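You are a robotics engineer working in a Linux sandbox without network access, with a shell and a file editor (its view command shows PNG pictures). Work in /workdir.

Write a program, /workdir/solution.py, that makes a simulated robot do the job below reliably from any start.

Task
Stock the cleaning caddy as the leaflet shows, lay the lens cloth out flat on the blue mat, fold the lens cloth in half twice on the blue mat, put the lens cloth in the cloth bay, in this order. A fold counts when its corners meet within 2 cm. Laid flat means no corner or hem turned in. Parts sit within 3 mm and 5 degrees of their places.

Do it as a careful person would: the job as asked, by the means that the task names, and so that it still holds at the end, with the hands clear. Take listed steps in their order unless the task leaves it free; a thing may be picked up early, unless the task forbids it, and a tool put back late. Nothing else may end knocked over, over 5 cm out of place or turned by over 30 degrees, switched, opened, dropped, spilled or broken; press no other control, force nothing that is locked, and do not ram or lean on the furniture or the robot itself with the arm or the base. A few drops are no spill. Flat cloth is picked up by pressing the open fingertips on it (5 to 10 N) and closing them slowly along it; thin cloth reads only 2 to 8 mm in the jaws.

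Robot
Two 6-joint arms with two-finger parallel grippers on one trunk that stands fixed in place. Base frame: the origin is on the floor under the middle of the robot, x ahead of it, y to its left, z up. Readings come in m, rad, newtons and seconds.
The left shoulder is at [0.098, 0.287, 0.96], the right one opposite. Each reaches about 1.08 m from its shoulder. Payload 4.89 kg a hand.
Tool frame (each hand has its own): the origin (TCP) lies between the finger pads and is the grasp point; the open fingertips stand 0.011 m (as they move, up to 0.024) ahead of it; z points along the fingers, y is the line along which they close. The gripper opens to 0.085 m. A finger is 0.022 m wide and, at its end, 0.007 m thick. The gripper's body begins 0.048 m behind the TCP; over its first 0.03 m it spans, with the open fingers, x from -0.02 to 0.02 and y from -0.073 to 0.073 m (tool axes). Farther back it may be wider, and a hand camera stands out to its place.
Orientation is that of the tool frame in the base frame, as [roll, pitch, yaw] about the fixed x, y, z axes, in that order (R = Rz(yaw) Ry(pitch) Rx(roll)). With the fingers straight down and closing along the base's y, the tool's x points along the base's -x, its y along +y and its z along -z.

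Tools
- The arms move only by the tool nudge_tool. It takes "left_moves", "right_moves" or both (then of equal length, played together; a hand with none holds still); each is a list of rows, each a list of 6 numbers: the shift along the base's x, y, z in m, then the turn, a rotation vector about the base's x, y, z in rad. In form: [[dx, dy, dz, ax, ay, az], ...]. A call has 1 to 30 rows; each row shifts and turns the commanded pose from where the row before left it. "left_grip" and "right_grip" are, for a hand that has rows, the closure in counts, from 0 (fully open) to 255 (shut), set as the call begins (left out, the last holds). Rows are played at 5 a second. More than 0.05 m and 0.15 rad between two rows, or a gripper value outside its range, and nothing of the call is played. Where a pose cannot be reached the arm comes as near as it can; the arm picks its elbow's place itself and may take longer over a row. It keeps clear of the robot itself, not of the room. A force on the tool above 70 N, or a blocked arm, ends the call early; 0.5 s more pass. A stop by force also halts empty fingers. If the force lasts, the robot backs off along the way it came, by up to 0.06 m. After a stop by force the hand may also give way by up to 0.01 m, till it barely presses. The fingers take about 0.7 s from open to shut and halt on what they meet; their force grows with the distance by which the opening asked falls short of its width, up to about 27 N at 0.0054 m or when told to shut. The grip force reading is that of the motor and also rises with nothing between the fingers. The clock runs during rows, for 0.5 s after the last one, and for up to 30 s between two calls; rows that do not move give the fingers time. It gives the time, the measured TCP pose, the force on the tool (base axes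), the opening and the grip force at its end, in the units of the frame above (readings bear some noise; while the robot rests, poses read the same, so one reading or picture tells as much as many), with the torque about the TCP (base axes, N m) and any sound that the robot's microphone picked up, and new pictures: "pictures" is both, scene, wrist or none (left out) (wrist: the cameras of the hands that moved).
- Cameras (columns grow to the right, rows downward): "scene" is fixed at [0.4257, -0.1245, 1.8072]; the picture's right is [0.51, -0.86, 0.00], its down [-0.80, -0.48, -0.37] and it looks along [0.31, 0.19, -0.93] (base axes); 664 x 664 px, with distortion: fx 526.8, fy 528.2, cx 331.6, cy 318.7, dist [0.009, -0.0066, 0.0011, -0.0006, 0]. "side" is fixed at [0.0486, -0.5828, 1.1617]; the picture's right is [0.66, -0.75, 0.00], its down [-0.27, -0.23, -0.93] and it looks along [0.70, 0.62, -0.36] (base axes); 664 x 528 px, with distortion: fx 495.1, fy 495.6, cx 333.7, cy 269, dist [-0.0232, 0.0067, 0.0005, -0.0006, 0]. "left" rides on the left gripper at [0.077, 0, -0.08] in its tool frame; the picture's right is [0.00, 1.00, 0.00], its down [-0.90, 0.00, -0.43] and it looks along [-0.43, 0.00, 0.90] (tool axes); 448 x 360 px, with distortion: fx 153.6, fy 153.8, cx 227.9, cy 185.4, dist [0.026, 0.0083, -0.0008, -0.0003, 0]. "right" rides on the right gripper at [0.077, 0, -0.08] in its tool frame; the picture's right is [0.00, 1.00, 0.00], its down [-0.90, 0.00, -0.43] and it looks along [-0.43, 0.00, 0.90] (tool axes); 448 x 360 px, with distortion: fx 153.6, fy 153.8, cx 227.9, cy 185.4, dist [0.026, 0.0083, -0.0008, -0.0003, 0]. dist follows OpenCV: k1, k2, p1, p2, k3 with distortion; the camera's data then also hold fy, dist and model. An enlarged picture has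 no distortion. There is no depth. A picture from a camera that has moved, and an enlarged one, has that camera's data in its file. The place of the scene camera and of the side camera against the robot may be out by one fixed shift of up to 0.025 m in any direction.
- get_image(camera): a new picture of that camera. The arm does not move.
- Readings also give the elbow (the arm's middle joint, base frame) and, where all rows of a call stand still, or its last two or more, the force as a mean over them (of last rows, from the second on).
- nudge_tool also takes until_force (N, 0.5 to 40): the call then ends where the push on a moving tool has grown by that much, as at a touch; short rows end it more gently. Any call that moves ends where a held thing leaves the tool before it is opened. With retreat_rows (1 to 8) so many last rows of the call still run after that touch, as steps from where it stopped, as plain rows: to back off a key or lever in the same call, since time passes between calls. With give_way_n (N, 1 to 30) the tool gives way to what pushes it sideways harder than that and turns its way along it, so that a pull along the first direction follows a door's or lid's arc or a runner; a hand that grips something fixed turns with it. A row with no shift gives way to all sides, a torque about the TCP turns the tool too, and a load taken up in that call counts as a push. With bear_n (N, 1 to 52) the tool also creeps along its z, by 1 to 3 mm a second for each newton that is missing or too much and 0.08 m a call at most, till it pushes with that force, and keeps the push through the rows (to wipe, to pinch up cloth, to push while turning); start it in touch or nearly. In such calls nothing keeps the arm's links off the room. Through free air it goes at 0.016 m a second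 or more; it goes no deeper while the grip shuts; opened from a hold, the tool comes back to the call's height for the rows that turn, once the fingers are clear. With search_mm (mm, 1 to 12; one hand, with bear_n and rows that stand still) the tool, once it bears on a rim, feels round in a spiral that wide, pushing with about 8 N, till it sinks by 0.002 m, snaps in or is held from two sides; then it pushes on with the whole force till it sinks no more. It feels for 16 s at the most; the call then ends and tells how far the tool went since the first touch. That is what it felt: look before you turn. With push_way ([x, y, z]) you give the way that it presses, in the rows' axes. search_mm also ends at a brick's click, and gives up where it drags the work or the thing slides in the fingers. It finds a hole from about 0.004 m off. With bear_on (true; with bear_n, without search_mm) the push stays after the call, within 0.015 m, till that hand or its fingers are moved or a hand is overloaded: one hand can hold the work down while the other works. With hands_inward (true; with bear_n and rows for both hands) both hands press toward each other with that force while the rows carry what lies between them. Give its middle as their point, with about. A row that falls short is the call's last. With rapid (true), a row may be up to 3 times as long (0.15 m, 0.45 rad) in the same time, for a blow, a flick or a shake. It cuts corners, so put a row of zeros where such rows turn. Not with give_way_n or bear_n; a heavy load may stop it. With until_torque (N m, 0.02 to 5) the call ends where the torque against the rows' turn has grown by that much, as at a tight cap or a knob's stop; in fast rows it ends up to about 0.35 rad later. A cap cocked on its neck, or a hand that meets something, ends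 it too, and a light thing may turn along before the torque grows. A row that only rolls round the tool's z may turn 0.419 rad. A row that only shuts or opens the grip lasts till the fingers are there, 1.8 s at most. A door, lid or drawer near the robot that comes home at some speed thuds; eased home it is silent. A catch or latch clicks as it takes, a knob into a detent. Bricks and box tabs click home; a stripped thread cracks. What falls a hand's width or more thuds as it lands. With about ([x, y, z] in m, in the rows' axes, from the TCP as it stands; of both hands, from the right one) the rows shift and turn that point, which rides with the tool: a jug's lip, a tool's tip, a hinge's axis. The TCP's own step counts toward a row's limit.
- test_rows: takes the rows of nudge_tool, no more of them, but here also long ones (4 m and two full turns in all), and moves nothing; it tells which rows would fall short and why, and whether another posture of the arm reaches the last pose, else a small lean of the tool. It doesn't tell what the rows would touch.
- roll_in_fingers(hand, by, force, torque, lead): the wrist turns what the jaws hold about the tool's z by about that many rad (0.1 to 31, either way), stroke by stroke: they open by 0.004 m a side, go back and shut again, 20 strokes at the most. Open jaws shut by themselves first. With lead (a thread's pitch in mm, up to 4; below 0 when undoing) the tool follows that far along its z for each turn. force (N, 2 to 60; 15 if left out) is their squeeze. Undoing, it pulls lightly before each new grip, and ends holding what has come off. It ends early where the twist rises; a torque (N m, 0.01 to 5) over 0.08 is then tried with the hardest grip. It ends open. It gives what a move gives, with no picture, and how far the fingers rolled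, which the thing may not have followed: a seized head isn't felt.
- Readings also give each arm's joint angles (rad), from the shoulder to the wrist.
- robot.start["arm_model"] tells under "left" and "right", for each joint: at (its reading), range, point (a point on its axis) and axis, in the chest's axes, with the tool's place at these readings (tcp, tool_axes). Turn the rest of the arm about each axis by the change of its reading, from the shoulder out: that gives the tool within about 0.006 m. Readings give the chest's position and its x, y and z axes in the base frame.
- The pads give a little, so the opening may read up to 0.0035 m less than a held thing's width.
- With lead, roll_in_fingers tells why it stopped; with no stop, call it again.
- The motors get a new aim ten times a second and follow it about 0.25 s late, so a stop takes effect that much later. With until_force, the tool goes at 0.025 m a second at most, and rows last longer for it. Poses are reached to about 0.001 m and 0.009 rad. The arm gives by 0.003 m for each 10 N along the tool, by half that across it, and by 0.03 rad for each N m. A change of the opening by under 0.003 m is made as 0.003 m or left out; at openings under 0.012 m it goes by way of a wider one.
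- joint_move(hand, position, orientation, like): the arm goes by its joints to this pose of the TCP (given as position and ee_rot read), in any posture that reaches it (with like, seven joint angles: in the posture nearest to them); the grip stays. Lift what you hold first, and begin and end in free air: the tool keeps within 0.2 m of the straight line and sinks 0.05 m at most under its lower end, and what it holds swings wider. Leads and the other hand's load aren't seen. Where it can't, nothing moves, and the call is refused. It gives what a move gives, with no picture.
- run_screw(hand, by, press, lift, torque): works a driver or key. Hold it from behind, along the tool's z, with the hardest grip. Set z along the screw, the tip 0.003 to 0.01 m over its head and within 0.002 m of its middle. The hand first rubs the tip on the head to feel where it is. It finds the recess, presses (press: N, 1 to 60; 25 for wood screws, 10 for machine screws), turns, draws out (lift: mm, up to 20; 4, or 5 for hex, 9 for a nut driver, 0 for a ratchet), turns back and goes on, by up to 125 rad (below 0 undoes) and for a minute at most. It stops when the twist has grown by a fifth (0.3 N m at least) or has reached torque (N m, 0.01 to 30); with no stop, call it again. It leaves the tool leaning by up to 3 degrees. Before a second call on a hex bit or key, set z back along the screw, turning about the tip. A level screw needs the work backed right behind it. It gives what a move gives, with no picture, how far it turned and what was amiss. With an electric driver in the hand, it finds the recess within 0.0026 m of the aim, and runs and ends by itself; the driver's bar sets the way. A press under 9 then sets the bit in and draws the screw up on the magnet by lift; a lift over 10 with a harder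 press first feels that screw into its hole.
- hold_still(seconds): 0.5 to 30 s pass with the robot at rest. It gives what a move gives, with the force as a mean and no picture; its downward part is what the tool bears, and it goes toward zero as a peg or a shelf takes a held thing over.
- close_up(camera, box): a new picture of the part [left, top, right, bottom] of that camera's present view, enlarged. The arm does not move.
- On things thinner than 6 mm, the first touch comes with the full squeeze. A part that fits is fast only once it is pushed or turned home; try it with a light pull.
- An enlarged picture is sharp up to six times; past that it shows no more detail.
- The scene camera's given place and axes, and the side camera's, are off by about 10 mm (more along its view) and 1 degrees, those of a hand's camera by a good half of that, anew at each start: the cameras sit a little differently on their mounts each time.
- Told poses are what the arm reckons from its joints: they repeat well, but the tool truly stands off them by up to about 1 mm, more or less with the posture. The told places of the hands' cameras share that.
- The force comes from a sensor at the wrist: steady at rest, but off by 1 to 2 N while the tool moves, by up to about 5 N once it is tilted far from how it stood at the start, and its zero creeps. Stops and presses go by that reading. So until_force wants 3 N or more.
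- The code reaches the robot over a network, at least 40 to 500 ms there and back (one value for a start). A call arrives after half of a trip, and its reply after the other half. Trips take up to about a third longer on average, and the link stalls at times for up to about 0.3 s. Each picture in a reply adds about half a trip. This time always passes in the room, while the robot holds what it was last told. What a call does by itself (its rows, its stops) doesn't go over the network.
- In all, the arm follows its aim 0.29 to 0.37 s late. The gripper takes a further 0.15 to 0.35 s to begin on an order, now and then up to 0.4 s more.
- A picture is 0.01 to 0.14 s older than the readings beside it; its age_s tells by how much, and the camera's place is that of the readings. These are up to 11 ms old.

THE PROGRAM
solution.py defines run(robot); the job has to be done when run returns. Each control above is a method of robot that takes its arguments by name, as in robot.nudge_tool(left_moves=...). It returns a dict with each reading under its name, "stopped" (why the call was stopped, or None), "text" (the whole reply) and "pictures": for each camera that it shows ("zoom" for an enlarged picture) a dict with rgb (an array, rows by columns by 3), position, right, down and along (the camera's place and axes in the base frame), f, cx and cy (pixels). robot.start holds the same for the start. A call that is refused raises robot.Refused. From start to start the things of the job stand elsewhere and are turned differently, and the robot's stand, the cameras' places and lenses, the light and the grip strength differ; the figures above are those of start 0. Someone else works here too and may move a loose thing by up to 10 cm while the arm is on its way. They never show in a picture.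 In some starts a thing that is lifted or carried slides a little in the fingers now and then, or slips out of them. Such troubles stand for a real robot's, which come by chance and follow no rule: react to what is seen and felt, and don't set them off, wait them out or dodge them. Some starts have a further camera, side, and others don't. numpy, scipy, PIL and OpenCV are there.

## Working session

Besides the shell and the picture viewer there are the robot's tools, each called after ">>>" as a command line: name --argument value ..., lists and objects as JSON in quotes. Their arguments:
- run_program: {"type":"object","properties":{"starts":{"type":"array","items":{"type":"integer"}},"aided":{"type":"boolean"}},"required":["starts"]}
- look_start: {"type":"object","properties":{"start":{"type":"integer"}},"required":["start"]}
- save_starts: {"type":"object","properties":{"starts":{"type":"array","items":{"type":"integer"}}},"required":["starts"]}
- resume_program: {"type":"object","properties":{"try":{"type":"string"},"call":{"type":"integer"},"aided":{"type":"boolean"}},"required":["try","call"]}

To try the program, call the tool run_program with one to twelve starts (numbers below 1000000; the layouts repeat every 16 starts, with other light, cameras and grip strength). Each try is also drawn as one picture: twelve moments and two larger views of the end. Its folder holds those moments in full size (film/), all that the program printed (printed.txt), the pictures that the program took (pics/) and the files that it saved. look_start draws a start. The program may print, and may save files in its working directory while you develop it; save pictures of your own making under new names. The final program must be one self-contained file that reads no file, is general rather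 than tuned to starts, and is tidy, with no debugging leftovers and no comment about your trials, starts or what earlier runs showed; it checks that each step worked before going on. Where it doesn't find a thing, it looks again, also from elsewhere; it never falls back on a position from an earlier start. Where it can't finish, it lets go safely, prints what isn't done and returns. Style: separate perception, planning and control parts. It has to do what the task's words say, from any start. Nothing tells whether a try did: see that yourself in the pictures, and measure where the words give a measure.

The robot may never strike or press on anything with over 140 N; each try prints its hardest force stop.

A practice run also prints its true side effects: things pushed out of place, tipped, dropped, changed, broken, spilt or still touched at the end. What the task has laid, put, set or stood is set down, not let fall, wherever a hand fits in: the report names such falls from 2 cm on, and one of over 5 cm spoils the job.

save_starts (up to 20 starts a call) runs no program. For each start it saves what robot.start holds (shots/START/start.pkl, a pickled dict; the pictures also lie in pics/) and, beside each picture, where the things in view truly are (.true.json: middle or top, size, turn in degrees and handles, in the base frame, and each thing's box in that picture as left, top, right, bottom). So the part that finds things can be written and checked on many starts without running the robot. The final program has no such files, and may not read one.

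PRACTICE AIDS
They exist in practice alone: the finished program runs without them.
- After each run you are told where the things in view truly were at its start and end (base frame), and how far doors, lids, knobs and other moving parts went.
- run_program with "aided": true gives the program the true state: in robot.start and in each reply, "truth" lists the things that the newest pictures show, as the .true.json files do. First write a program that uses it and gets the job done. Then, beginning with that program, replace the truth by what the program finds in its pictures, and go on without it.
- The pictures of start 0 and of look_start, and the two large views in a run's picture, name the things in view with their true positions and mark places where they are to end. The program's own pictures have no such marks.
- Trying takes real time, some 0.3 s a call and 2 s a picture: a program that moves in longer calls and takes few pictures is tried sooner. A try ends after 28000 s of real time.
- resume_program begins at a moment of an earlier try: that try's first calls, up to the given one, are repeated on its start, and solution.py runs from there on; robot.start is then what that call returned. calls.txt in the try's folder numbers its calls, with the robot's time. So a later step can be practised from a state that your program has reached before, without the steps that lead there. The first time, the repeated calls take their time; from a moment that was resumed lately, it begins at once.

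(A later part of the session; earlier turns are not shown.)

```bash
cd /workdir && cat src/o_cloth.py src/u_cloth.py dev/cb.py dev/cc.py dev/e24.py dev/dbg.py
```

```text
# ---------------------------------------------------------------- planning: hands on the cloth

@dataclass
class Span:
    """The line between the two hands' fingertips, and how the hands stand to it."""
    middle: np.ndarray
    angle: float        # of the way from the right hand to the left
    width: float
    twists: np.ndarray = field(default_factory=lambda: np.array([-np.pi, 0.0]))     # the hands' yaws, less the angle
    tilt: float = 0.0   # of both hands, toward `ahead`
    splay: np.ndarray = field(default_factory=lambda: np.zeros(2))      # the least that each hand leans outward

    @classmethod
    def between(cls, left, right):
        return cls((left + right) / 2, np.pi / 2 + wrap(bearing(left - right) - np.pi / 2), norm(left - right))

    @property
    def ahead(self):
        return heading(self.angle - np.pi / 2)

    def outward(self, hand):
        return SIDE[hand] * heading(self.angle)

    def tip(self, hand):
        return self.middle + self.outward(hand) * self.width / 2

    def shifted(self, shift):
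        return replace(self, middle=self.middle + shift)

    def toward(self, other, share):
        return Span(*(a + share * (b - a) for a, b in zip(vars(self).values(), vars(other).values())))

    def poses(self, level=False):
        """Both hands' poses, leant apart as far as keeps the arms clear of each other."""
        for spread in np.arange(0, 0.61, 0.04):
            poses = {hand: unwound(hand, tips_at(hand, self.tip(hand), self.angle + twist,
                                                 leaning(self.outward(hand), max(spread, splay)) + leaning(self.ahead, self.tilt), level))
                     for hand, twist, splay in zip(HANDS, self.twists, self.splay)}
            if arms_apart(poses) > 0.005:
                break
        return poses


def unwound(hand, pose):
    return replace(pose, yaw=pose.yaw - 1.01 * overwound(hand, pose))


def spans_along(stops, step=0.03):
    """Spans at small steps from each stop to the next."""
    return [a.toward(b, share) for a, b in zip(stops, stops[1:])
            for share in np.linspace(0, 1, int(max(norm(b.middle - a.middle) / step, abs(b.angle - a.angle) / 0.12)) + 2)[1:]]


def on_fingertips(pose):
    """The pose raised so far that the fingertips' lower edge, not their middle, is at its place."""
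    return pose.raised(abs(pose.axes[2, :2]) @ [FINGER / 2, 0.007])


def workable(poses):
    return all(in_reach(hand, pose) for hand, pose in poses.items()) and arms_apart(poses) > -0.005


def lookout(hand, point, height):
    """The pose that has the hand's camera about that high over a point, on the far side of the fingers."""
    yaw = arm_bearing(hand, point) - SIDE[hand] * 2.6
    return unwound(hand, tips_at(hand, point + UP * (height - 0.1) + heading(yaw) * 0.077, yaw))


def corner_turn(hand, corner, way):
    """How far a hand has to turn a corner so that the cloth trails flat behind hands that go along x (way 1) or against it."""
    short = wrap(bearing([-way, -SIDE[hand]]) - corner.inward)
    if not corner.turned:
        return short
    flap = wrap(corner.inward + corner.side * np.pi / 4 + np.pi)
    return -2 * flap + wrap(short + 2 * flap)


def corner_grip(hand, corner, winding):
    """The pose in which the jaws close across a corner, with room in the wrist's range to turn by `winding` after."""
    inward = heading(corner.inward)
    poses = [tips_at(hand, corner.point + inward * 0.012, usable_yaw(hand, corner.point, corner.inward + half), level=True)
             for half in (0, np.pi)]
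    pose = min(poses, key=lambda pose: 9 * (not in_reach(hand, pose)) + abs(pose.yaw + SIDE[hand] * 1.2)
               + 9 * abs(overwound(hand, replace(pose, yaw=pose.yaw + winding))))
    for _ in range(3):
        edge = pose.axes[:, 0] * np.sign(pose.axes[:, 0] @ inward) * FINGER / 2
        pose = tips_at(hand, corner.point + inward * PAR['depth'][hand] - edge + UP * min(edge[2], 0), pose.yaw, level=True)
    return pose


def trail(direction, length, height):
    """The way that lays down what hangs by that length: shifts from its end, each with the share of the hand's last tilt."""
    return [(UP * up - direction * back, share) for back, up, share in
            ((length + 0.02, length + 0.03, 0), (length, length - 0.03, 0), (0.045, 0.037, 1), (0.005, height + 0.01, 1), (0, height, 1))]


def best_span(a, b):
    """The two hands on two points, whichever way round suits the arms."""
    def cost(span):
        poses = span.poses(level=True)
        return sum(norm(pose.lean) for pose in poses.values()) + 0.3 * abs(span.angle - np.pi / 2) + 5 * (not workable(poses))
    return min(Span.between(a, b), Span.between(b, a), key=cost)


# ---------------------------------------------------------------- the job: taking hold of the cloth

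def look_at_cloth(bench):
    """The cloth as the scene camera shows it, or None."""
    z = bench.mat[3] + CLOTH_THICKNESS
    cloth = find_cloth(bench.body.view("scene"), z)
    return cloth and find_cloth(bench.body.view("scene", cloth.middle, 0.27), z)


def sight_corners(bench, hand, point, radius):
    """The cloth's corners round a point, from two looks of a hand's camera."""
    body, views = bench.body, []
    point, height = at(point, bench.height + 0.01), 0.13 + 0.9 * radius
    for side in (1, -1):
        aside = side * SIDE[hand] * 0.25 * height * heading(arm_bearing(hand, point) + np.pi / 2)
        body.move({hand: [lookout(hand, point - aside, height)]}, {hand: 0.04}, rest=1)
        views.append(body.view(hand, point, radius))
    corners=find_corners(views, point[2]); cors(corners,views); return corners


def holds(body, hand):
    return body.opening(hand) > 0.001


def come_over(body, poses, opening):
    return body.move({hand: [tips_at(hand, pose.tip + UP * 0.09, pose.yaw, pose.lean), pose.raised(0.025)]
                      for hand, pose in poses.items()}, dict.fromkeys(poses, opening))


def pinch(body, poses, opening, force=7):
    """Press the open fingertips on the cloth and close them along it."""
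    body.move({hand: [pose.raised(0.003 - tip_setback(opening))] for hand, pose in poses.items()},
              dict.fromkeys(poses, opening), step=0.02)
    body.stay(poses, 5, bear_n=force, push_way=DOWN)
    body.stay(poses, 2, dict.fromkeys(poses, 0.0), bear_n=force, push_way=DOWN)
    return all(holds(body, hand) for hand in poses)


def take_raised_corner(bench, hand, corner, winding):
    """Close the jaws across a corner, a little lower each time, so that they catch the top layer alone."""
    body = bench.body
    pose = corner_grip(hand, corner, winding)
    if come_over(body, {hand: pose}, 0.04):
        return False
    room = 2 * pose.tip[2] - on_fingertips(pose).tip[2] - bench.floor(corner.point)
    for drop in np.minimum(np.arange(PAR['drop'][hand], min(0.014, room + 0.002), 0.0012), room):
        body.move({hand: [pose.raised(-drop)]}, {hand: 0.04}, step=0.015, rest=1)
        body.jaws({hand: 0.02})
        body.jaws({hand: 0.0})
        log('   squeeze',hand,'%.4f'%drop,body.tip(hand),body.opening(hand))
        if holds(body, hand):
            body.move({hand: [pose.raised(0.02)]}, step=0.015)
            wpic(body,hand,'up'); cl('up'); log(body.opening(hand))
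            return holds(body, hand)
        body.jaws({hand: 0.04})
    return False


def span_now(body):
    span = Span.between(*map(body.tip, HANDS))
    return replace(span, twists=np.array([body.pose(hand).yaw - span.angle for hand in HANDS]))


def follow(body, stops, step=0.03, **options):
    poses = [span.poses() for span in spans_along(stops, step)]
    return body.move({hand: [both[hand] for both in poses] for hand in HANDS}, step=1.2 * step, **options)


def draw_taut(body, span, most):
    """Part the hands till the cloth pulls at them; gives the span a little short of that."""
    count = int(min(30, (most - span.width) / 0.003))
    if count > 0:
        body.shift({hand: span.outward(hand) * 0.0015 * count for hand in HANDS}, count, until_force=4)
    log('taut %.3f'%span_now(body).width,[body.opening(h) for h in HANDS])
    return replace(span, width=span_now(body).width - 0.006)


def lay_span(body, top, end, direction, length, height):
    """From where the cloth hangs, draw it over the mat to the span's end place and let go of it."""
    way = [replace(end.shifted(shift), tilt=share * end.tilt) for shift, share in trail(direction, length, height)]
    if follow(body, [top, *way[:-1]]) or not all(holds(body, hand) for hand in HANDS):
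        return False
    body.move({hand: [on_fingertips(pose)] for hand, pose in way[-1].poses().items()}, step=0.01)
    let_go(body, HANDS, direction)
    return True


def lay_by_hand(body, hand, end, yaw, direction, length, height, tilt):
    """The same with one hand."""
    way = [tips_at(hand, end + shift, yaw, leaning(direction, share * tilt)) for shift, share in trail(direction, length, height)]
    over = tips_at(hand, at(way[0].tip, max(way[0].tip[2], body.tip(hand)[2])), yaw)
    if body.move({hand: [over, way[0]]}, step=0.035) or body.move({hand: way[1:]}, step=0.02):
        return False
    return holds(body, hand)


def let_go(body, hands, direction):
    body.stay(hands, 2, dict.fromkeys(hands, 0.035))
    poses = {hand: body.pose(hand) for hand in hands}
    body.move({hand: [pose.shifted(direction * 0.015 + UP * 0.025), tips_at(hand, pose.tip + UP * 0.09, pose.yaw, pose.lean)]
               for hand, pose in poses.items()}, step=0.025)

def level(bench): return bench.mat[3]+CLOTH_THICKNESS
NS=[0]
def look(b,bench,tag,z=None,M=None):
    b.park(); z=z or level(bench)
    c=find_cloth(b.view('scene'),z); v=b.view('scene',c.middle,0.26); c=find_cloth(v,z); cl(tag)
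    K=c.outline[c.corners]; T=own()
    log('   spread %.3f'%c.spread,'chords',np.array([norm(s[0]-s[-1]) for s in c.sides]),'rect',np.round(cv2.minAreaRect(c.outline[:,:2].astype(np.float32))[1],3),'folds',len(c.folds),'gaps',np.round([norm(T[i]-T[j])*1000 for i,j in ((0,3),(1,2),(0,1),(2,3),(0,2),(1,3))]),'err',np.array([norm((T-k)[:,:2]).min() for k in K])*1000)
    M=bench.point(0,0) if M is None else M; im=topview(v,M,0.25).copy()
    for k in T: cv2.circle(im,(int((M[1]+.25-k[1])*1000),int((M[0]+.25-k[0])*1000)),4,(255,0,0),1)
    NS[0]+=1; cv2.imwrite('t%d%s.png'%(NS[0],tag),im[:,:,::-1]); return c
def rise(b,d=np.zeros(3)): b.move({h:[b.pose(h).shifted(d*0.01+UP*0.03),tips_at(h,b.tip(h)+UP*0.09,b.pose(h).yaw,b.pose(h).lean)] for h in HANDS},step=0.02)
def spots(c,side,inside,aside):
    out=[]
    for k,e in ((side[0],unit(side[-1]-side[0])),(side[-1],unit(side[0]-side[-1]))):
        n=np.cross(UP,unit(side[-1]-side[0]))
        p=c.edge(k+e*0.03+n*max(inside,0.02),-e)+e*aside
        out.append(c.edge(p,-n)+n*inside)
    return out
def side_toward(c,d): return max(c.sides,key=lambda s:s.mean(0)@d)
def wpic(b,h,tag,r=0.05):
    NS[0]+=1; save('w%d%s'%(NS[0],tag),b.view(h,b.tip(h),r))
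def peek(b,tag,P,rad=0.25,z=0.745):
    v=b.view('scene',at(P,z),rad*1.1); cl(tag); im=topview(v,P,rad,z).copy()
    for j,k in enumerate(own()): cv2.putText(im,'ABCD'[j],(int((P[1]+rad-k[1])*250/rad)-4,int((P[0]+rad-k[0])*250/rad)+4),0,0.4,(255,0,0),1)
    NS[0]+=1; cv2.imwrite('t%d%s.png'%(NS[0],tag),im[:,:,::-1]); return v
def setup(robot,clear=True,caddy=False):
    robot=Spy(robot); b=Body(robot); bench=Bench(b); M=TRUTH['blue mat']['top']; bench.mat=np.array([M[0],M[1],0,M[2]])
    b.move({'right':[parked('right')],'left':[Pose(np.array([0.55,0.45,1.0]),0.0)]},step=0.14,rapid=True); b.view('scene')
    if clear:
        ps=[TRUTH[k.name] for k in KINDS if k.name in TRUTH and TRUTH[k.name]['centre'][1]<own()[0][1]+0.07]
        for t in sorted(ps,key=lambda t:t['centre'][0]):
            P=np.array(t['centre']); P[2]-=0.024*('blower' in t['name']); y=wrap(np.radians(t['yaw'])+np.pi/2,np.pi/2) if 'tissue' in t['name'] else 0.0
            p=tips_at('left',at(P,P[2]+0.003),y); b.move({'left':[p.raised(0.12),p.raised(0.1),p]},{'left':0.065},step=0.12,spin=0.4,rapid=True); b.jaws({'left':0})
            b.move({'left':[p.raised(0.13),Pose(np.array([0.48,P[1]+0.05,0.93]),y)]},step=0.14,rapid=True); b.jaws({'left':0.065})
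    return b,bench,int(os.getcwd().split('start')[-1])
PAR={}
def cors(cs,views):
    T=own(); log('[%d %.0f] corners'%(CLOCK[1],CLOCK[0]))
    for c in cs:
        j=norm(T-c.point).argmin(); log('    ',c.point,'in %.0f ang %.0f notch %.2f side %d'%(np.degrees(c.inward),np.degrees(c.angle),c.notch,c.side),c.unfolded[:2],'ABCD'[j],np.round((c.point-T[j])*1000,1) if norm(c.point-T[j])<0.02 else '')
X=np.array([1.,0,0]); Y=np.array([0,1.,0])
def r1(b,bench,rot=0.0):
    b.park(); c=look_at_cloth(bench)
    cs=sight_corners(bench,'left',c.middle,0.19); A=max(cs,key=lambda k:min(k.notch,1)+50*k.point[2])
    a=min(sight_corners(bench,'left',A.point,0.05),key=lambda k:norm(k.point-A.point)); a=replace(A,point=at(a.point,(a.point[2]+A.point[2])/2),inward=a.inward); tl=corner_turn('left',a,1)
    if not take_raised_corner(bench,'left',a,tl): return
    p=b.pose('left'); u=a.unfolded; T=at(p.tip,a.point[2])
    log(b.move({'left':[tips_at('left',T+u*k+UP*h,p.yaw,leaning(u,t)) for k,h,t in ((0.4,0.06,0.35),(0.8,0.04,0.7),(1.15,0.012,0.9))]},step=0.02))
    if not holds(b,'left'): return
    c=look_at_cloth(bench); H=b.tip('left'); cs=[c.corner(i) for i in c.tips]
    def fit(k): return min(k.notch,1)-abs(norm(k.point-H)-0.23)*10
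    B=max(cs,key=fit); B=max(sight_corners(bench,'right',B.point,0.07),key=fit); tr=corner_turn('right',B,1)
    if not take_raised_corner(bench,'right',replace(B,inward=B.inward-B.side*rot),tr): return
    s=span_now(b); L=0.29; yaws=np.array([b.pose('left').yaw+tl,b.pose('right').yaw+tr])
    end=Span(at(bench.point(0.128,0),level(bench)),np.pi/2,0.25,yaws-np.pi/2)
    top=replace(end,middle=at(bench.point(-0.12,0),level(bench)+L+0.04),width=0.255)
    if follow(b,[s,replace(s.shifted(UP*0.08),width=min(s.width,top.width)),top]): return
    top=draw_taut(b,top,0.30)
    return lay_span(b,top,replace(end,width=top.width),X,L,0.004)
def crease(b,bench,s,w,F,goal,angle,d,L,tilt,h,pics=False):
    P={k:on_fingertips(p) for k,p in s.poses(True).items()}; log('span',s.middle,'%.2f %.3f'%(s.angle,s.width),workable(P),[p.lean[:2] for p in P.values()])
    come_over(b,P,w)
    if pics: b.move({k:[p.raised(0.004)] for k,p in P.items()},step=0.02,rest=1); wpic(b,'left','on')
    pinch(b,P,w,F); log('pinch',[b.opening(k) for k in HANDS])
    if pics: wpic(b,'left','shut')
    n=span_now(b); s=replace(n,width=n.width-0.003,splay=s.splay); top=replace(s.shifted(UP*(L+0.03)),angle=angle); log(follow(b,[s,s.shifted(UP*(L+0.02)),top],0.025)); top=draw_taut(b,top,s.width+0.025)
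    cl('hang')
    return lay_span(b,top,replace(top,middle=goal,tilt=tilt*np.sign(top.ahead@d)),d,L,h)
def f1(b,bench,c,x,tilt,h=0.012,bias=0.0):
    P=[]
    for d in (Y,-Y):
        s=side_toward(c,d); near,far=sorted((s[0],s[-1]),key=lambda p:p[0]); e=unit(far-near); n=np.cross(UP,e); n*=np.sign(n@d)
        P.append(c.edge(near+e*(max(norm(far-near)/2,0.147)+bias)-n*0.03,n)-n*0.016)
    return crease(b,bench,best_span(*P),0.05,7,at(bench.point(x,0),level(bench)),np.pi/2,X,0.13,tilt,h)
def f2_span(c,inset,splay,far_in=0.018):
    m=(side_toward(c,Y).mean(0)+side_toward(c,-Y).mean(0))/2
    e=side_toward(c,X); e=unit(e[len(e)//6]-e[-len(e)//6]); v=np.cross(e,UP); v*=np.sign(v[0]); near,far=c.edge(m,-v),c.edge(m,v); log(near,far)
    return replace(Span.between(near+v*(inset+0.011),far-v*far_in),splay=np.array([splay,0.0]))
def run(robot):
    b,bench,n=setup(robot); dB,dropB,rot,t1,inset,splay,w2,F2,t2,cy,ins,hh=VAR[n]; log(VAR[n]); PAR.update(depth={'left':0.019,'right':dB},drop={'left':0.0035,'right':dropB})
    try:
        bench.measure()
        if not r1(b,bench,rot): return
        c=look(b,bench,'r1'); f1(b,bench,c,0.02,t1); c=look(b,bench,'f1',level(bench)+0.002)
        s=f2_span(c,inset,splay); s=replace(s,middle=at(s.middle,level(bench)))
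        crease(b,bench,s,w2,F2,at(bench.point(-0.045,-0.05),level(bench)),np.pi,-Y,0.13,t2,0.014,True)
        c=look(b,bench,'f2',level(bench)+0.008); side=side_toward(c,-Y); v=np.cross(UP,unit(side[-1]-side[0])); K=c.edge(side.mean(0),-v); fl=bench.mat[3]; yaw=bearing(v)-np.pi/2
        if cy=='face':
            w=0.04; th=0.7; M=at(K+v*(ins+w/2*np.cos(th)),fl+(w/2+0.007)*np.sin(th)+0.0005); p=tips_at('right',M,yaw,leaning(-v,th)); q=p.shifted(-v*(ins+0.015))
            come_over(b,{'right':q},w); b.move({'right':[q,p]},step=0.01,rest=1); log(b.force('right')); b.jaws({'right':0.02}); b.jaws({'right':0})
        else:
            w=0.05; th=0; p=tips_at('right',at(K+v*0.02,fl+ins),yaw); come_over(b,{'right':p},w); b.move({'right':[p]},step=0.01,rest=1); log(b.force('right')); b.jaws({'right':0.02}); b.jaws({'right':0})
        log('carry',b.opening('right')); T=b.tip('right'); Bay=TRUTH['cloth bay']; E=np.array(Bay['top']); t=wrap(np.radians(Bay['yaw']),np.pi/4); d=-heading(t+np.pi/2); rim=E[2]+0.026
        def P(back,z,k=1): return tips_at('right',at(E-d*back,z),t,leaning(d,k*th))
        b.move({'right':[tips_at('right',T+UP*0.015-v*0.01,yaw,leaning(-v,th)),P(0.20,fl+0.035),P(0.125,rim+hh)]},step=0.015); peek(b,'up',at(E-d*0.15,0.75),0.2)
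        b.move({'right':[P(0.04,rim+hh)]},step=0.015); wpic(b,'right','rim',0.1)
        log(b.move({'right':[P(-0.04,rim+0.01,0.4),P(-0.068,E[2]+0.018,0)]},step=0.012),b.opening('right'),b.force('right'))
        b.stay(['right'],2,{'right':0.025}); b.move({'right':[b.pose('right').raised(0.08)]},step=0.02); look(b,bench,'bay',0.752,E)
    finally: dump(bench)
VAR={14:(.019,.005,0,0,.004,.2,.05,7,0,'face',.008,.025),30:(.017,.006,0,0,.004,.35,.05,7,.3,'face',.008,.045),46:(.019,.005,.3,0,.007,.2,.05,7,0,'sq',.006,.025),62:(.021,.005,.3,.3,.007,.35,.06,7,.3,'sq',.010,.045),
     78:(.019,.007,0,.3,.002,.2,.04,7,0,'face',.014,.07),94:(.017,.005,.3,0,.004,.2,.06,10,.3,'sq',.010,.07),110:(.021,.006,.5,0,.004,.0,.05,7,0,'face',.014,.045),126:(.019,.006,.5,.3,.0,.0,.05,10,.3,'sq',.014,.025),
     142:(.017,.007,0,0,.004,.35,.04,7,0,'face',.004,.025),158:(.019,.006,.3,0,.007,.2,.07,7,.3,'face',.012,.045),174:(.021,.005,0,0,.020,.1,.06,20,0,'sq',.008,.045),190:(.019,.004,.3,.3,.004,.2,.05,5,0,'sq',.006,.045)}

import builtins, os, pickle, time
np.set_printoptions(precision=4, suppress=True, linewidth=170)
_log=open('log.txt','w')
def log(*a): builtins.print(*a,file=_log,flush=True)
def variant(): return int(os.getcwd().split('start')[-1].split('_')[0])//16
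TRUTH={}; CLOCK=[0,0]
class Spy:
    def __init__(s,r): s._r=r; s.start=r.start; s.Refused=r.Refused; s._n(r.start)
    def _n(s,x):
        for t in x.get('truth') or []: TRUTH[t['name']]=t
        if 'clock' in x: CLOCK[0]=x['clock']
        if x.get('stopped'): log('   [%d %.0f] stopped:'%(CLOCK[1],CLOCK[0]),x['stopped'][:150])
        s.text=x.get('text','')
        if 'short' in s.text and not x.get('stopped'): log('   [%d] text:'%CLOCK[1],s.text[:400].replace('\n',' '))
        return x
    def __getattr__(s,n):
        f=getattr(s._r,n)
        def g(**k): CLOCK[1]+=1; return s._n(f(**k))
        return g
def own(): return np.array(TRUTH['lens cloth']['own_corners'])
def cl(tag=''):
    t=TRUTH['lens cloth']; log('[%d %.0f]'%(CLOCK[1],CLOCK[0]),tag,'cloth',t['own_corners'],t.get('lies_open'),t.get('top_z'))
def save(name,v): cv2.imwrite(name+'.png',v.rgb[:,:,::-1].astype(np.uint8))
def topview(v,P,rad,z=0.744,n=500):
    a=np.linspace(rad,-rad,n); X,Y=np.meshgrid(P[0]+a,P[1]+a,indexing='ij')
    return v.sample(v.pixel(np.stack([X,Y,X*0+z],-1))).astype(np.uint8)
def top(b,name,P,rad=0.25):
    v=b.view('scene',P,rad*1.2); cl(name); cv2.imwrite(name+'.png',topview(v,P,rad)[:,:,::-1])
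def wz(b,name,h='left'): save(name,b.view(h,b.tip(h),0.05))
def err(p,tag):
    t=TRUTH[p.kind.name]; log('[%d %.0f]'%(CLOCK[1],CLOCK[0]),tag,p.kind.name,'%.2f'%p.score,np.round((p.foot+p.axes[:,2]*p.kind.height/2-t['centre'])*1000,1),'tilt',t['tilt'])
def cad(b,tag,goal=None):
    t=TRUTH['cleaning caddy']; c=b.caddy
    log('[%d %.0f]'%(CLOCK[1],CLOCK[0]),tag,'caddy %.2f'%c.score,c.pose,'top %.4f'%c.top,'err',np.round((c.pose[:2]-t['centre'][:2])*1000,1),round(np.degrees(c.pose[2])-t['yaw'],1),goal)
VIEWS=[]
_view=Body.view
def _v(self,camera,*a):
    v=_view(self,camera,*a); VIEWS.append((CLOCK[1],camera,v,dict(TRUTH))); return v
Body.view=_v
def dump(bench=None):
    out=[dict(call=c,camera=k,rgb=v.rgb.astype(np.uint8),position=v.told_place,right=v.told_axes[:,0],down=v.told_axes[:,1],along=v.told_axes[:,2],f=v.focal[0],fy=v.focal[1],cx=v.centre[0]+.5,cy=v.centre[1]+.5,dist=v.dist,mount=v.mount,hand=v.hand and (v.hand.position,v.hand.axes,v.hand.opening),truth=t) for c,k,v,t in VIEWS]
    pickle.dump(dict(views=out,mat=bench and bench.mat),open('views.pkl','wb'))
```

```bash
cd /workdir && cat src/h_cloth.py src/t_stock.py
```

```text
# ---------------------------------------------------------------- perception: the cloth

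class Plan:
    """A view laid out on a level plane, a millimetre a cell; rows run along x and columns along y."""
    CELL = 0.001

    def __init__(self, view, middle, radius):
        steps = np.arange(-radius, radius, self.CELL)
        self.origin = middle - [radius, radius, 0]
        pixels = view.pixel(middle + np.stack(np.meshgrid(steps, steps, [0], indexing="ij"), axis=-1)[:, :, 0])
        self.rgb = view.sample(pixels) * view.shows(pixels)[..., None]

    def points(self, cells):
        return self.origin + self.CELL * np.column_stack([cells, np.zeros(len(cells))])


def yellow(rgb):
    red, green, blue = np.moveaxis(cv2.GaussianBlur(rgb, (0, 0), 1.0), -1, 0)
    return ((np.minimum(red, green) - blue) / (red + green + blue + 20) > 0.15) & (green > 0.68 * red)


def evenly(outline, step):
    """A closed outline, smoothed, counter-clockwise and with its points one step apart."""
    outline = uniform_filter1d(outline, 3, axis=0, mode="wrap")
    if np.cross(outline, np.roll(outline, -1, axis=0))[:, 2].sum() < 0:
        outline = outline[::-1]
    closed = np.vstack([outline, outline[:1]])
    lengths = np.r_[0, np.cumsum(norm(np.diff(closed, axis=0)))]
    return np.column_stack([np.interp(np.arange(0, lengths[-1], step), lengths, c) for c in closed.T])


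@dataclass
class Corner:
    """A sharp place of the cloth's outline."""
    point: np.ndarray
    inward: float       # the direction that halves it
    angle: float
    notch: float        # how sharply the outline bends in beside it, as it does where one layer lies across another
    side: int           # 1 if the notch follows it counter-clockwise round the cloth, else -1
    unfolded: np.ndarray    # the shift that would take it back over the next edge, if that is the fold of its flap

    @property
    def turned(self):
        return self.notch > 0.6


class Cloth:
    """The cloth as it shows from above: its outline, and the lines of shade that folds draw on it."""
    STEP = 0.002

    def __init__(self, plan, cells):
        self.outline = evenly(plan.points(cells), self.STEP)
        mask = cv2.fillPoly(np.zeros(plan.rgb.shape[:2], np.uint8), [cells[:, ::-1].astype(np.int32)], 1)
        self.middle = plan.points(np.argwhere(mask)).mean(axis=0)
        self.spread = mask.sum() * plan.CELL ** 2 / CLOTH ** 2
        inner = cv2.erode(mask, np.ones((5, 5), np.uint8)).astype(np.float32)
        light = np.log(plan.rgb[..., :2].mean(axis=-1) + 10).astype(np.float32) * inner
        fine, coarse = (cv2.GaussianBlur(light, (0, 0), size) / (cv2.GaussianBlur(inner, (0, 0), size) + 1e-6) for size in (2, 12))
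        self.shade = (coarse - fine) * inner
        self.folds = plan.points(np.argwhere(self.shade > 0.07))

    def bends(self, length):
        """How far the outline turns at each point, over a length to either side; above 0 at a corner, below at a notch."""
        count = round(length / self.STEP)
        before, after = self.outline - np.roll(self.outline, count, axis=0), np.roll(self.outline, -count, axis=0) - self.outline
        return wrap(bearing(after.T) - bearing(before.T))

    def at(self, index):
        return np.take(self.outline, index, axis=0, mode="wrap")

    @cached_property
    def tips(self):
        """The outline's sharp places, as indices."""
        bends = self.bends(0.01)
        return np.flatnonzero((bends > 0.8) & (bends == maximum_filter1d(bends, 11, mode="wrap")))

    def corner(self, index):
        bends = self.bends(0.008)
        runs = {side: 1 + ((side * (self.tips - index) - 1) % len(self.outline)).min() for side in (1, -1)}
        notches = {side: -np.take(bends, index + side * np.arange(min(runs[side], 13)), mode="wrap").min() for side in runs}
        side = max(notches, key=notches.get)
        point, end = self.at(index), index - side * min(runs[-side], 75)
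        across = np.cross(UP, unit(self.at(end - side * 40) - self.at(end - side * 5)))
        before, after = (unit(self.at(index + k * 5) - self.at(index + k)) for k in (-1, 1))
        return Corner(point, bearing(before + after), np.arccos(before @ after), notches[side], side,
                      2 * across * ((self.at(end - side * 5) - point) @ across))

    @cached_property
    def corners(self):
        """The four points of the outline that span the most, as indices in the outline's order."""
        hull = np.sort(cv2.convexHull(self.outline[:, :2].astype(np.float32), returnPoints=False)[:, 0])
        points = self.outline[hull]
        ways = points[None] - points[:, None]
        areas = np.cross(ways[:, :, None], ways[:, None])[..., 2]
        a, b = np.unravel_index(np.ptp(areas, axis=2).argmax(), ways.shape[:2])
        return np.sort(hull[[a, b, areas[a, b].argmin(), areas[a, b].argmax()]])

    @cached_property
    def sides(self):
        """The outline from each of the four corners to the next."""
        ends = [*self.corners, self.corners[0] + len(self.outline)]
        return [self.at(range(a, b + 1)) for a, b in zip(ends, ends[1:])]

    def edge(self, point, direction):
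        """Where the way from a point along a direction last leaves the cloth."""
        offsets = self.outline - point
        aside = abs(offsets @ np.cross(UP, direction))
        return point + direction * (offsets @ direction)[aside <= max(self.STEP, aside.min())].max()


def find_cloth(view, z):
    """The largest yellow patch that a view shows, taken to lie at a height, or None."""
    patches = blobs(yellow(view.rgb), 150)
    if not patches:
        return None
    points = view.on_plane(patches[0], z)
    plan = Plan(view, (points.min(axis=0) + points.max(axis=0)) / 2, min(0.3, np.ptp(points, axis=0).max() / 2 + 0.02))
    patches = blobs(yellow(plan.rgb), 1500)
    return Cloth(plan, patches[0][:, ::-1]) if patches else None


def find_corners(views, z):
    """The corners of the cloth that show in both of two views, each at its own height."""
    seen = []
    for view in views:
        cloth = find_cloth(view, z)
        seen.append([cloth.corner(index) for index in cloth.tips if view.shows(view.pixel(cloth.at(index)), 10)] if cloth else [])
    corners = []
    for a, b in product(*seen):
        rays = np.column_stack([views[0].place - a.point, b.point - views[1].place])
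        shares = np.linalg.lstsq(rays, b.point - a.point, rcond=None)[0]
        point = a.point + shares[0] * rays[:, 0]
        miss = norm(rays @ shares - b.point + a.point)
        if miss < 0.004 and abs(wrap(a.inward - b.inward)) < 0.5 and -0.02 < point[2] - z < 0.05:
            corners.append(replace(max(a, b, key=lambda corner: corner.notch), point=point,
                                   inward=a.inward + wrap(b.inward - a.inward) / 2, angle=(a.angle + b.angle) / 2))
    return corners


# ---------------------------------------------------------------- the job: getting to know the bench

DOWN = [0.0, 0.0, -1.0]


class Bench:
    """What is known of the things on the bench, and the looks that bring it up to date."""

    def __init__(self, body):
        self.body = body
        self.mat = None
        self.caddy = None
        self.loose = {}
        self.stocked = []
        self.fallen = set()
        self.heap = np.zeros((0, 3))

    @property
    def height(self):
        return self.mat[3] - MAT_THICKNESS

    def point(self, x, y, z=0.0):
        """A point given from the middle of the mat."""
        return placed([x, y, z], self.mat, self.mat[3])

    def on_bench(self, point):
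        x, y, _ = local(point, self.mat)
        return -0.25 < x < 0.3 and abs(y) < 0.8

    def obstacles(self, without=None):
        parts = [*self.loose.values(), *map(self.caddy.seated, self.stocked)]
        return [part for part in parts if part.kind is not without]

    def floor(self, point):
        """The height of the bench or the mat at a point."""
        return self.mat[3] if abs(local(point, self.mat)[:2]).max() < MAT / 2 else self.height

    def relief(self, without=None):
        shapes = [points for part in self.obstacles(without) for _, points in part.pieces()]
        shapes += [placed(rectangle(0, 0, (MAT, MAT), 0), self.mat, self.mat[3]), placed(LEAFLET, self.mat, self.height),
                   placed(rectangle(0, 0, CADDY, 0), self.caddy.pose, self.caddy.top), self.heap]
        return Relief(self.mat, filter(len, shapes))

    def free_spots(self, near, relief):
        """Level places with room round them, the nearest to a point first."""
        spots = [self.point(x, y) for x in np.arange(-0.1, 0.11, 0.025) for y in np.arange(-0.1, 0.56, 0.025)
                 if abs(y - MAT / 2) > 0.03]
        spots = [at(spot, self.floor(spot)) for spot in spots
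                 if relief.lack(np.vstack([circle(*spot[:2], radius, spot[2] + 0.003, 24) for radius in (0.02, 0.045, 0.07)])) < 0]
        return sorted(spots, key=lambda spot: norm(spot - near))

    def measure(self):
        """Find the mat, and from it and the fingers how the cameras truly sit."""
        body = self.body
        for _ in range(3):
            body.park()
            self.mat = find_mat(body.view("scene"))
            if self.mat is None:
                continue
            views = [body.view("scene", self.point(0, 0), 0.3)]
            for x, y, z, yaw in ((-0.12, 0.22, 0.26, -1.4), (-0.1, 0.17, 0.22, 0.0), (-0.1, 0.14, 0.22, 1.4)):
                body.move({hand: [Pose(self.point(x, SIDE[hand] * y, z), SIDE[hand] * yaw)] for hand in HANDS},
                          {hand: STROKE for hand in HANDS}, rest=1)
                views += [body.view(hand) for hand in HANDS]
            if calibrate(views, self.mat, body.mounts) > 0.12:
                return
        raise Trouble("the blue mat was not found")

    def look_for_caddy(self):
        body = self.body
        body.park()
        for attempt in range(3):
            rough = search_caddy(body.view("scene"), self.point(0, -0.25), (0.22, 0.45), self.mat[3] + CADDY_HEIGHT - 0.001, self.stocked)
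            caddy = fit_caddy(rough, body.view("scene", rough.point(0, 0), 0.22), 0.004, self.stocked)
            if caddy.score > 0.7:
                self.caddy = caddy
                return
            view = self.look_down("right", self.point(-0.1, -0.2 * attempt))
            caddy = search_caddy(view, self.point(0, -0.25), (0.22, 0.45), rough.top, self.stocked)
            body.park()
            if caddy.score > 0.6:
                self.caddy = caddy
                return
        raise Trouble("the caddy was not found")

    def look_down(self, hand, point, yaw=np.pi * 0.9):
        """A hand's picture of the bench round a point, from high above it."""
        self.body.move({hand: [tips_at(hand, at(point, self.height + 0.25), SIDE[hand] * -yaw)]}, {hand: STROKE}, rest=1)
        return self.body.view(hand)

    def check_caddy(self, view):
        """Bring the caddy's pose up to date from a hand's view; tells whether it was seen."""
        caddy = fit_caddy(self.caddy, view, 0.008, self.stocked)
        if caddy.score < 0.45:
            caddy = search_caddy(view, self.caddy.pose, (0.13, 0.13), self.caddy.top, self.stocked)
        if caddy.score >= 0.45:
            self.caddy = caddy
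        return caddy.score >= 0.45

    def look_for_parts(self):
        """Find all parts that are not in their wells: by the scene camera, then from the hand."""
        body = self.body
        body.park()
        self.loose = {}
        for look in (lambda: body.view("scene", self.point(-0.02, 0.4), 0.3),
                     lambda: body.view("scene", self.point(0, 0), 0.3),
                     lambda: self.look_down("left", self.point(-0.1, 0.15)),
                     lambda: self.look_down("left", self.point(-0.1, 0.45)),
                     lambda: self.look_down("left", self.point(0.0, 0.3), 0.0)):
            view = look()
            self.find_parts([kind for kind in KINDS if kind not in self.stocked and kind not in self.loose], view)
            if len(self.loose) + len(self.stocked) == len(KINDS):
                return

    def find_parts(self, kinds, view):
        """Search a view for parts, the plainest first, each keeping the others off its place."""
        for kind in sorted(kinds, key=lambda kind: (kind in self.fallen, sum(colour == "white" for colour, _ in kind.pieces))):
            others = self.obstacles(kind)

            def free(spot, in_caddy):
                return (self.on_bench(spot) and (caddy_gap(self.caddy.pose, spot[None]) < 0) == in_caddy
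                        and all(part.distance(at(spot, part.middle[2])) > 0.008 for part in others))

            ways = [(self.height, False, False)]
            if kind in self.fallen:
                ways += [(self.height, False, True), *product((self.caddy.top, self.caddy.top - WELL_DEPTH), [True], (False, True))]
            parts = [search(kind, view, floor, partial(free, in_caddy=in_caddy), lying) for floor, in_caddy, lying in ways]
            part = min(filter(None, parts), key=worst_last, default=None)
            if part and part.score > SURE:
                beside = caddy_gap(self.caddy.pose, part.middle[None]) > 0
                self.loose[kind] = replace(part, foot=part.foot + UP * beside * (self.floor(part.middle) - self.height))
                err(self.loose[kind],'found')

    def look_for_heap(self):
        view = self.body.view("scene")
        outlines = blobs(view.likeness("yellow") > 0.6, 300)
        if outlines:
            self.heap = view.on_plane(outlines[0], self.height + 0.008) + UP * 0.008


# ---------------------------------------------------------------- the job: stocking the caddy

def at_height(pose, z):
    return pose.raised(z - pose.position[2])


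def move_caddy(body, bench, goal, slack):
    """Take the caddy with the right hand and bring it to a pose: the empty one is lifted, the full one is drawn."""
    def plan():
        found = plan_drag("right", bench.caddy, caddy_route(bench.caddy.pose, goal, bench.mat), bench.stocked, bench.obstacles())
        if found is None:
            raise Trouble("no grip on the caddy is free")
        return found

    for _ in range(8):
        before = bench.caddy
        if norm((before.pose - goal)[:2]) < slack and abs(wrap(before.pose[2] - goal[2])) < 5 * slack:
            return
        (first, *_), _, opening = plan()
        body.move({"right": [tips_at("right", first.tip + UP * 0.13, first.yaw, first.lean)]}, {"right": opening}, rest=1)
        if bench.check_caddy(body.view("right")) and norm((bench.caddy.pose - before.pose)[:2]) < 0.01:
            poses, width, opening = plan()
            body.move({"right": [poses[0].raised(0.03)]}, {"right": opening}, step=0.03)
            if not body.move({"right": poses[:1]}, until_force=8):
                body.jaws({"right": 0.0})
                if abs(body.opening("right") - width) < 0.005:
                    lift = 0.001 if bench.stocked else 0.012
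                    body.move({"right": [poses[0].raised(lift)]}, step=0.006)
                    log('lifted',body.force('right'),body.readings['right_wrist_torque'],CLOCK)
                    body.move({"right": [pose.raised(lift) for pose in poses[1:]]}, step=0.032, spin=0.13, until_force=20)
                    log('dragged',body.force('right'),body.readings['right_wrist_torque'],body.opening('right'),CLOCK)
                    body.move({"right": [at_height(body.pose("right"), poses[0].position[2] + 0.001)]}, until_force=9)
                body.jaws({"right": opening})
            body.move({"right": [body.pose("right").raised(0.03)]})
        bench.look_for_caddy()
        cad(bench,'after drag',goal)
    raise Trouble("the caddy could not be brought to its place")


class Grasp:
    """A part in the left hand, watched by that hand's camera."""

    def __init__(self, body, part):
        self.body, self.kind = body, part.kind
        state = body.state("left")
        self.part = replace(part, foot=part.foot - state.axes[:, 1] * part.in_frame(state).middle[1])
        self.held = self.part.in_frame(state)
        self.first_view = self.look()

    def look(self):
        return self.body.view("left", self.body.tip("left"), 0.07)

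    def holds(self):
        """Whether the part is still in the fingers; finds how it sits there."""
        if self.body.opening("left") < 0.0015:
            return False
        self.held = slippage(self.part, self.first_view, self.look())
        err(replace(self.held.carried(self.body.state('left')),score=self.held.score),'  held %.1f deg %s'%(np.degrees(np.arccos(min(1,self.held.carried(self.body.state('left')).axes[2,2]))),(self.held.middle-self.part.in_frame(self.first_view.hand).middle).round(3)))
        return self.held.score > 0.3

    def let_go(self, play):
        """Open a little and rise clear of the part."""
        body = self.body
        body.jaws({"left": body.opening("left") + 2 * play})
        top = self.held.carried(body.state("left")).middle[2] + self.kind.height / 2
        body.move({"left": [body.pose("left").raised(max(0.03, top + 0.02 - body.tip("left")[2]))]}, step=0.03, rest=1)


def hover_over(body, bench, pose, opening):
    """Go over all that stands on the bench to a place above a pose."""
    ceiling = max(0.1 + bench.height, *(part.middle[2] + part.kind.height / 2 for part in bench.obstacles())) + 0.025
    way = [tips_at("left", at(p.tip, max(ceiling, p.tip[2])), p.yaw, p.lean) for p in (body.pose("left"), pose)]
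    return body.move({"left": way}, {"left": opening}, rest=1)


def take_part(body, bench, kind):
    """Grip a part with the left hand. Gives the grasp and the hand's turn at the well, or None if it was not there."""
    part, obstacles = bench.loose[kind], bench.obstacles(kind)
    if part.upright:
        plan = plan_transfer("left", part, bench.caddy.seated(kind), obstacles)
    else:
        plan = plan_pick_up("left", part, obstacles, bench.relief(kind))
    if plan is None:
        raise Trouble(f"the {kind.name} or its well is out of reach")
    opening = plan.width + 0.014
    hover_over(body, bench, plan.grip if part.upright else Pose(part.middle, plan.grip.yaw), opening if part.upright else STROKE)
    seen = locate(part, body.view("left", part.middle, 0.075), 0.012)
    err(seen,'seen'); log('  plan',plan.grip.yaw,pitch_of(plan.grip),plan.put_yaw,hand_clearance(plan.grip,opening,obstacles))
    if seen.score < SURE:
        bench.fallen.add(kind)
        return None
    turning = seen.axes @ part.axes.T
    grip = Pose(seen.foot + turning @ (plan.grip.position - part.foot), plan.grip.yaw + bearing(turning[:, 0]), turning @ plan.grip.lean)
    way = [at_height(grip, body.pose("left").position[2] - 0.012), grip]
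    if kind in bench.fallen:
        body.move({"left": way[:1]}, {"left": opening})
        body.move({"left": way[1:]}, until_force=6)
    else:
        body.move({"left": way}, step=0.025)
    body.jaws({"left": 0.0})
    log('  grip',body.opening('left'),plan.width,body.readings['left_finger_force'],body.force('left'),body.pose('left').position-grip.position)
    if abs(body.opening("left") - plan.width) > 0.005 or norm(body.pose("left").position - grip.position) > 0.008:
        body.jaws({"left": opening})
        body.move({"left": way[:1]}, step=0.03)
        return None
    del bench.loose[kind]
    return Grasp(body, seen), plan.put_yaw


def carry(body, bench, grasp, goal):
    """Bring the held part over the pose that `goal` gives for it, with a look at it before the caddy and at the end."""
    for _ in range(4):
        held, relief = grasp.held, bench.relief()
        way = carry_way("left", held, body.opening("left"), body.pose("left"), goal(held), relief)
        apart = [caddy_gap(bench.caddy.pose, pose.position[None]) > 0.07 for pose in way]
        leg = way[:apart.index(False)] if apart[1] and not apart[-1] else way
        log('  way',[int(1000*(held.carried(p).middle[2]-held.kind.height/2-bench.height)) for p in leg])
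        stopped = body.move({"left": leg}, step=0.03, rest=1)
        if not grasp.holds():
            return False
        if not stopped and leg is way and norm(goal(grasp.held).position - goal(held).position) < 0.01:
            return True
    return False


def set_down(body, bench, grasp):
    """Put the held part on a free place of the bench."""
    relief, now = bench.relief(), body.pose("left")
    spots = bench.free_spots(now.position, relief)

    def goal(held):
        return plan_set_down("left", held, now, spots, relief) or at_height(now, bench.height + 0.03)

    log('  set down',goal(grasp.held))
    carry(body, bench, grasp, goal)
    put_down_here(body, bench, grasp)


def put_down_here(body, bench, grasp):
    if body.opening("left") > 0.0015:
        body.move({"left": [at_height(body.pose("left"), bench.height + 0.015)]}, until_force=4)
    grasp.let_go(0.007)
    bench.fallen.add(grasp.kind)


def put_part(body, bench, grasp, yaw):
    """Carry the held part to its well and stand it in; tells whether it went home."""
    kind = grasp.kind

    def home(held):
        turning = wrap(bench.caddy.pose[2] + np.pi / 2 - yaw, np.pi / 2) if kind.length else 0.0
        return standing_up(held, bench.caddy.seated(kind).foot, yaw + turning)

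    def short():
        return body.pose("left").position[2] - home(grasp.held).position[2]

    for _ in range(2):
        if not carry(body, bench, grasp, home):
            put_down_here(body, bench, grasp)
            return False
        bench.check_caddy(body.view("left"))
        cad(bench,'  wrist')
        goal = home(grasp.held)
        if hand_clearance(goal, body.opening("left") + 0.008, bench.obstacles()) < 0:
            break
        body.move({"left": [at_height(goal, body.pose("left").position[2] - 0.005), goal.raised(WELL_DEPTH + 0.008)]}, step=0.015)
        body.move({"left": [goal.raised(-0.005)]}, until_force=6)
        log('  depth left',body.pose('left').position-goal.position,body.force('left'))
        if short() > WELL_DEPTH - 0.006:
            body.stay(["left"], 3, bear_n=8, search_mm=6, push_way=DOWN)
            log('  searched',body.pose('left').position-goal.position,body.force('left'))
        if short() < WELL_DEPTH - 0.006:
            felt_home = abs(short()) < 0.004 and grasp.holds() and abs(short()) < 0.004
            grasp.let_go(0.004)
            seat = bench.caddy.seated(kind)
            seen = locate(seat, body.view("left", seat.middle, 0.075), 0.004)
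            err(seen,'  seated %s'%felt_home)
            if seen.score > (0.25 if felt_home else 0.4):
                bench.stocked.append(kind)
                return True
            bench.fallen.add(kind)
            return False
        body.move({"left": [body.pose("left").raised(HEADROOM)]}, step=0.01)
    set_down(body, bench, grasp)
    return False


def stock_part(body, bench, kind):
    for _ in range(9):
        part = bench.loose.get(kind)
        if part and part.upright and norm(part.foot - bench.caddy.seated(kind).foot) < 0.004:
            bench.stocked.append(bench.loose.pop(kind).kind)
            return
        taken = part and take_part(body, bench, kind)
        if taken and taken[1] is None:
            set_down(body, bench, taken[0])
        elif taken and put_part(body, bench, *taken):
            return
        elif not part:
            bench.fallen.add(kind)
        log('AGAIN',kind.name)
        bench.look_for_caddy()
        bench.look_for_parts()
    raise Trouble(f"the {kind.name} is not in its well")


def stock_caddy(body, bench):
    """Bring the caddy within the left hand's reach, stock it, and draw it off the mat."""
    bench.look_for_caddy()
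    bench.look_for_heap()
    bench.look_for_parts()
    occupied = np.vstack([bench.heap] + [part.ring(0, part.kind.radius) for part in bench.loose.values()])
    move_caddy(body, bench, stocking_place(bench.mat, occupied), 0.02)
    for kind in KINDS:
        stock_part(body, bench, kind)
    bench.look_for_caddy()
    move_caddy(body, bench, np.array([*bench.point(-0.05, -0.44)[:2], bench.mat[2]]), 0.025)
```

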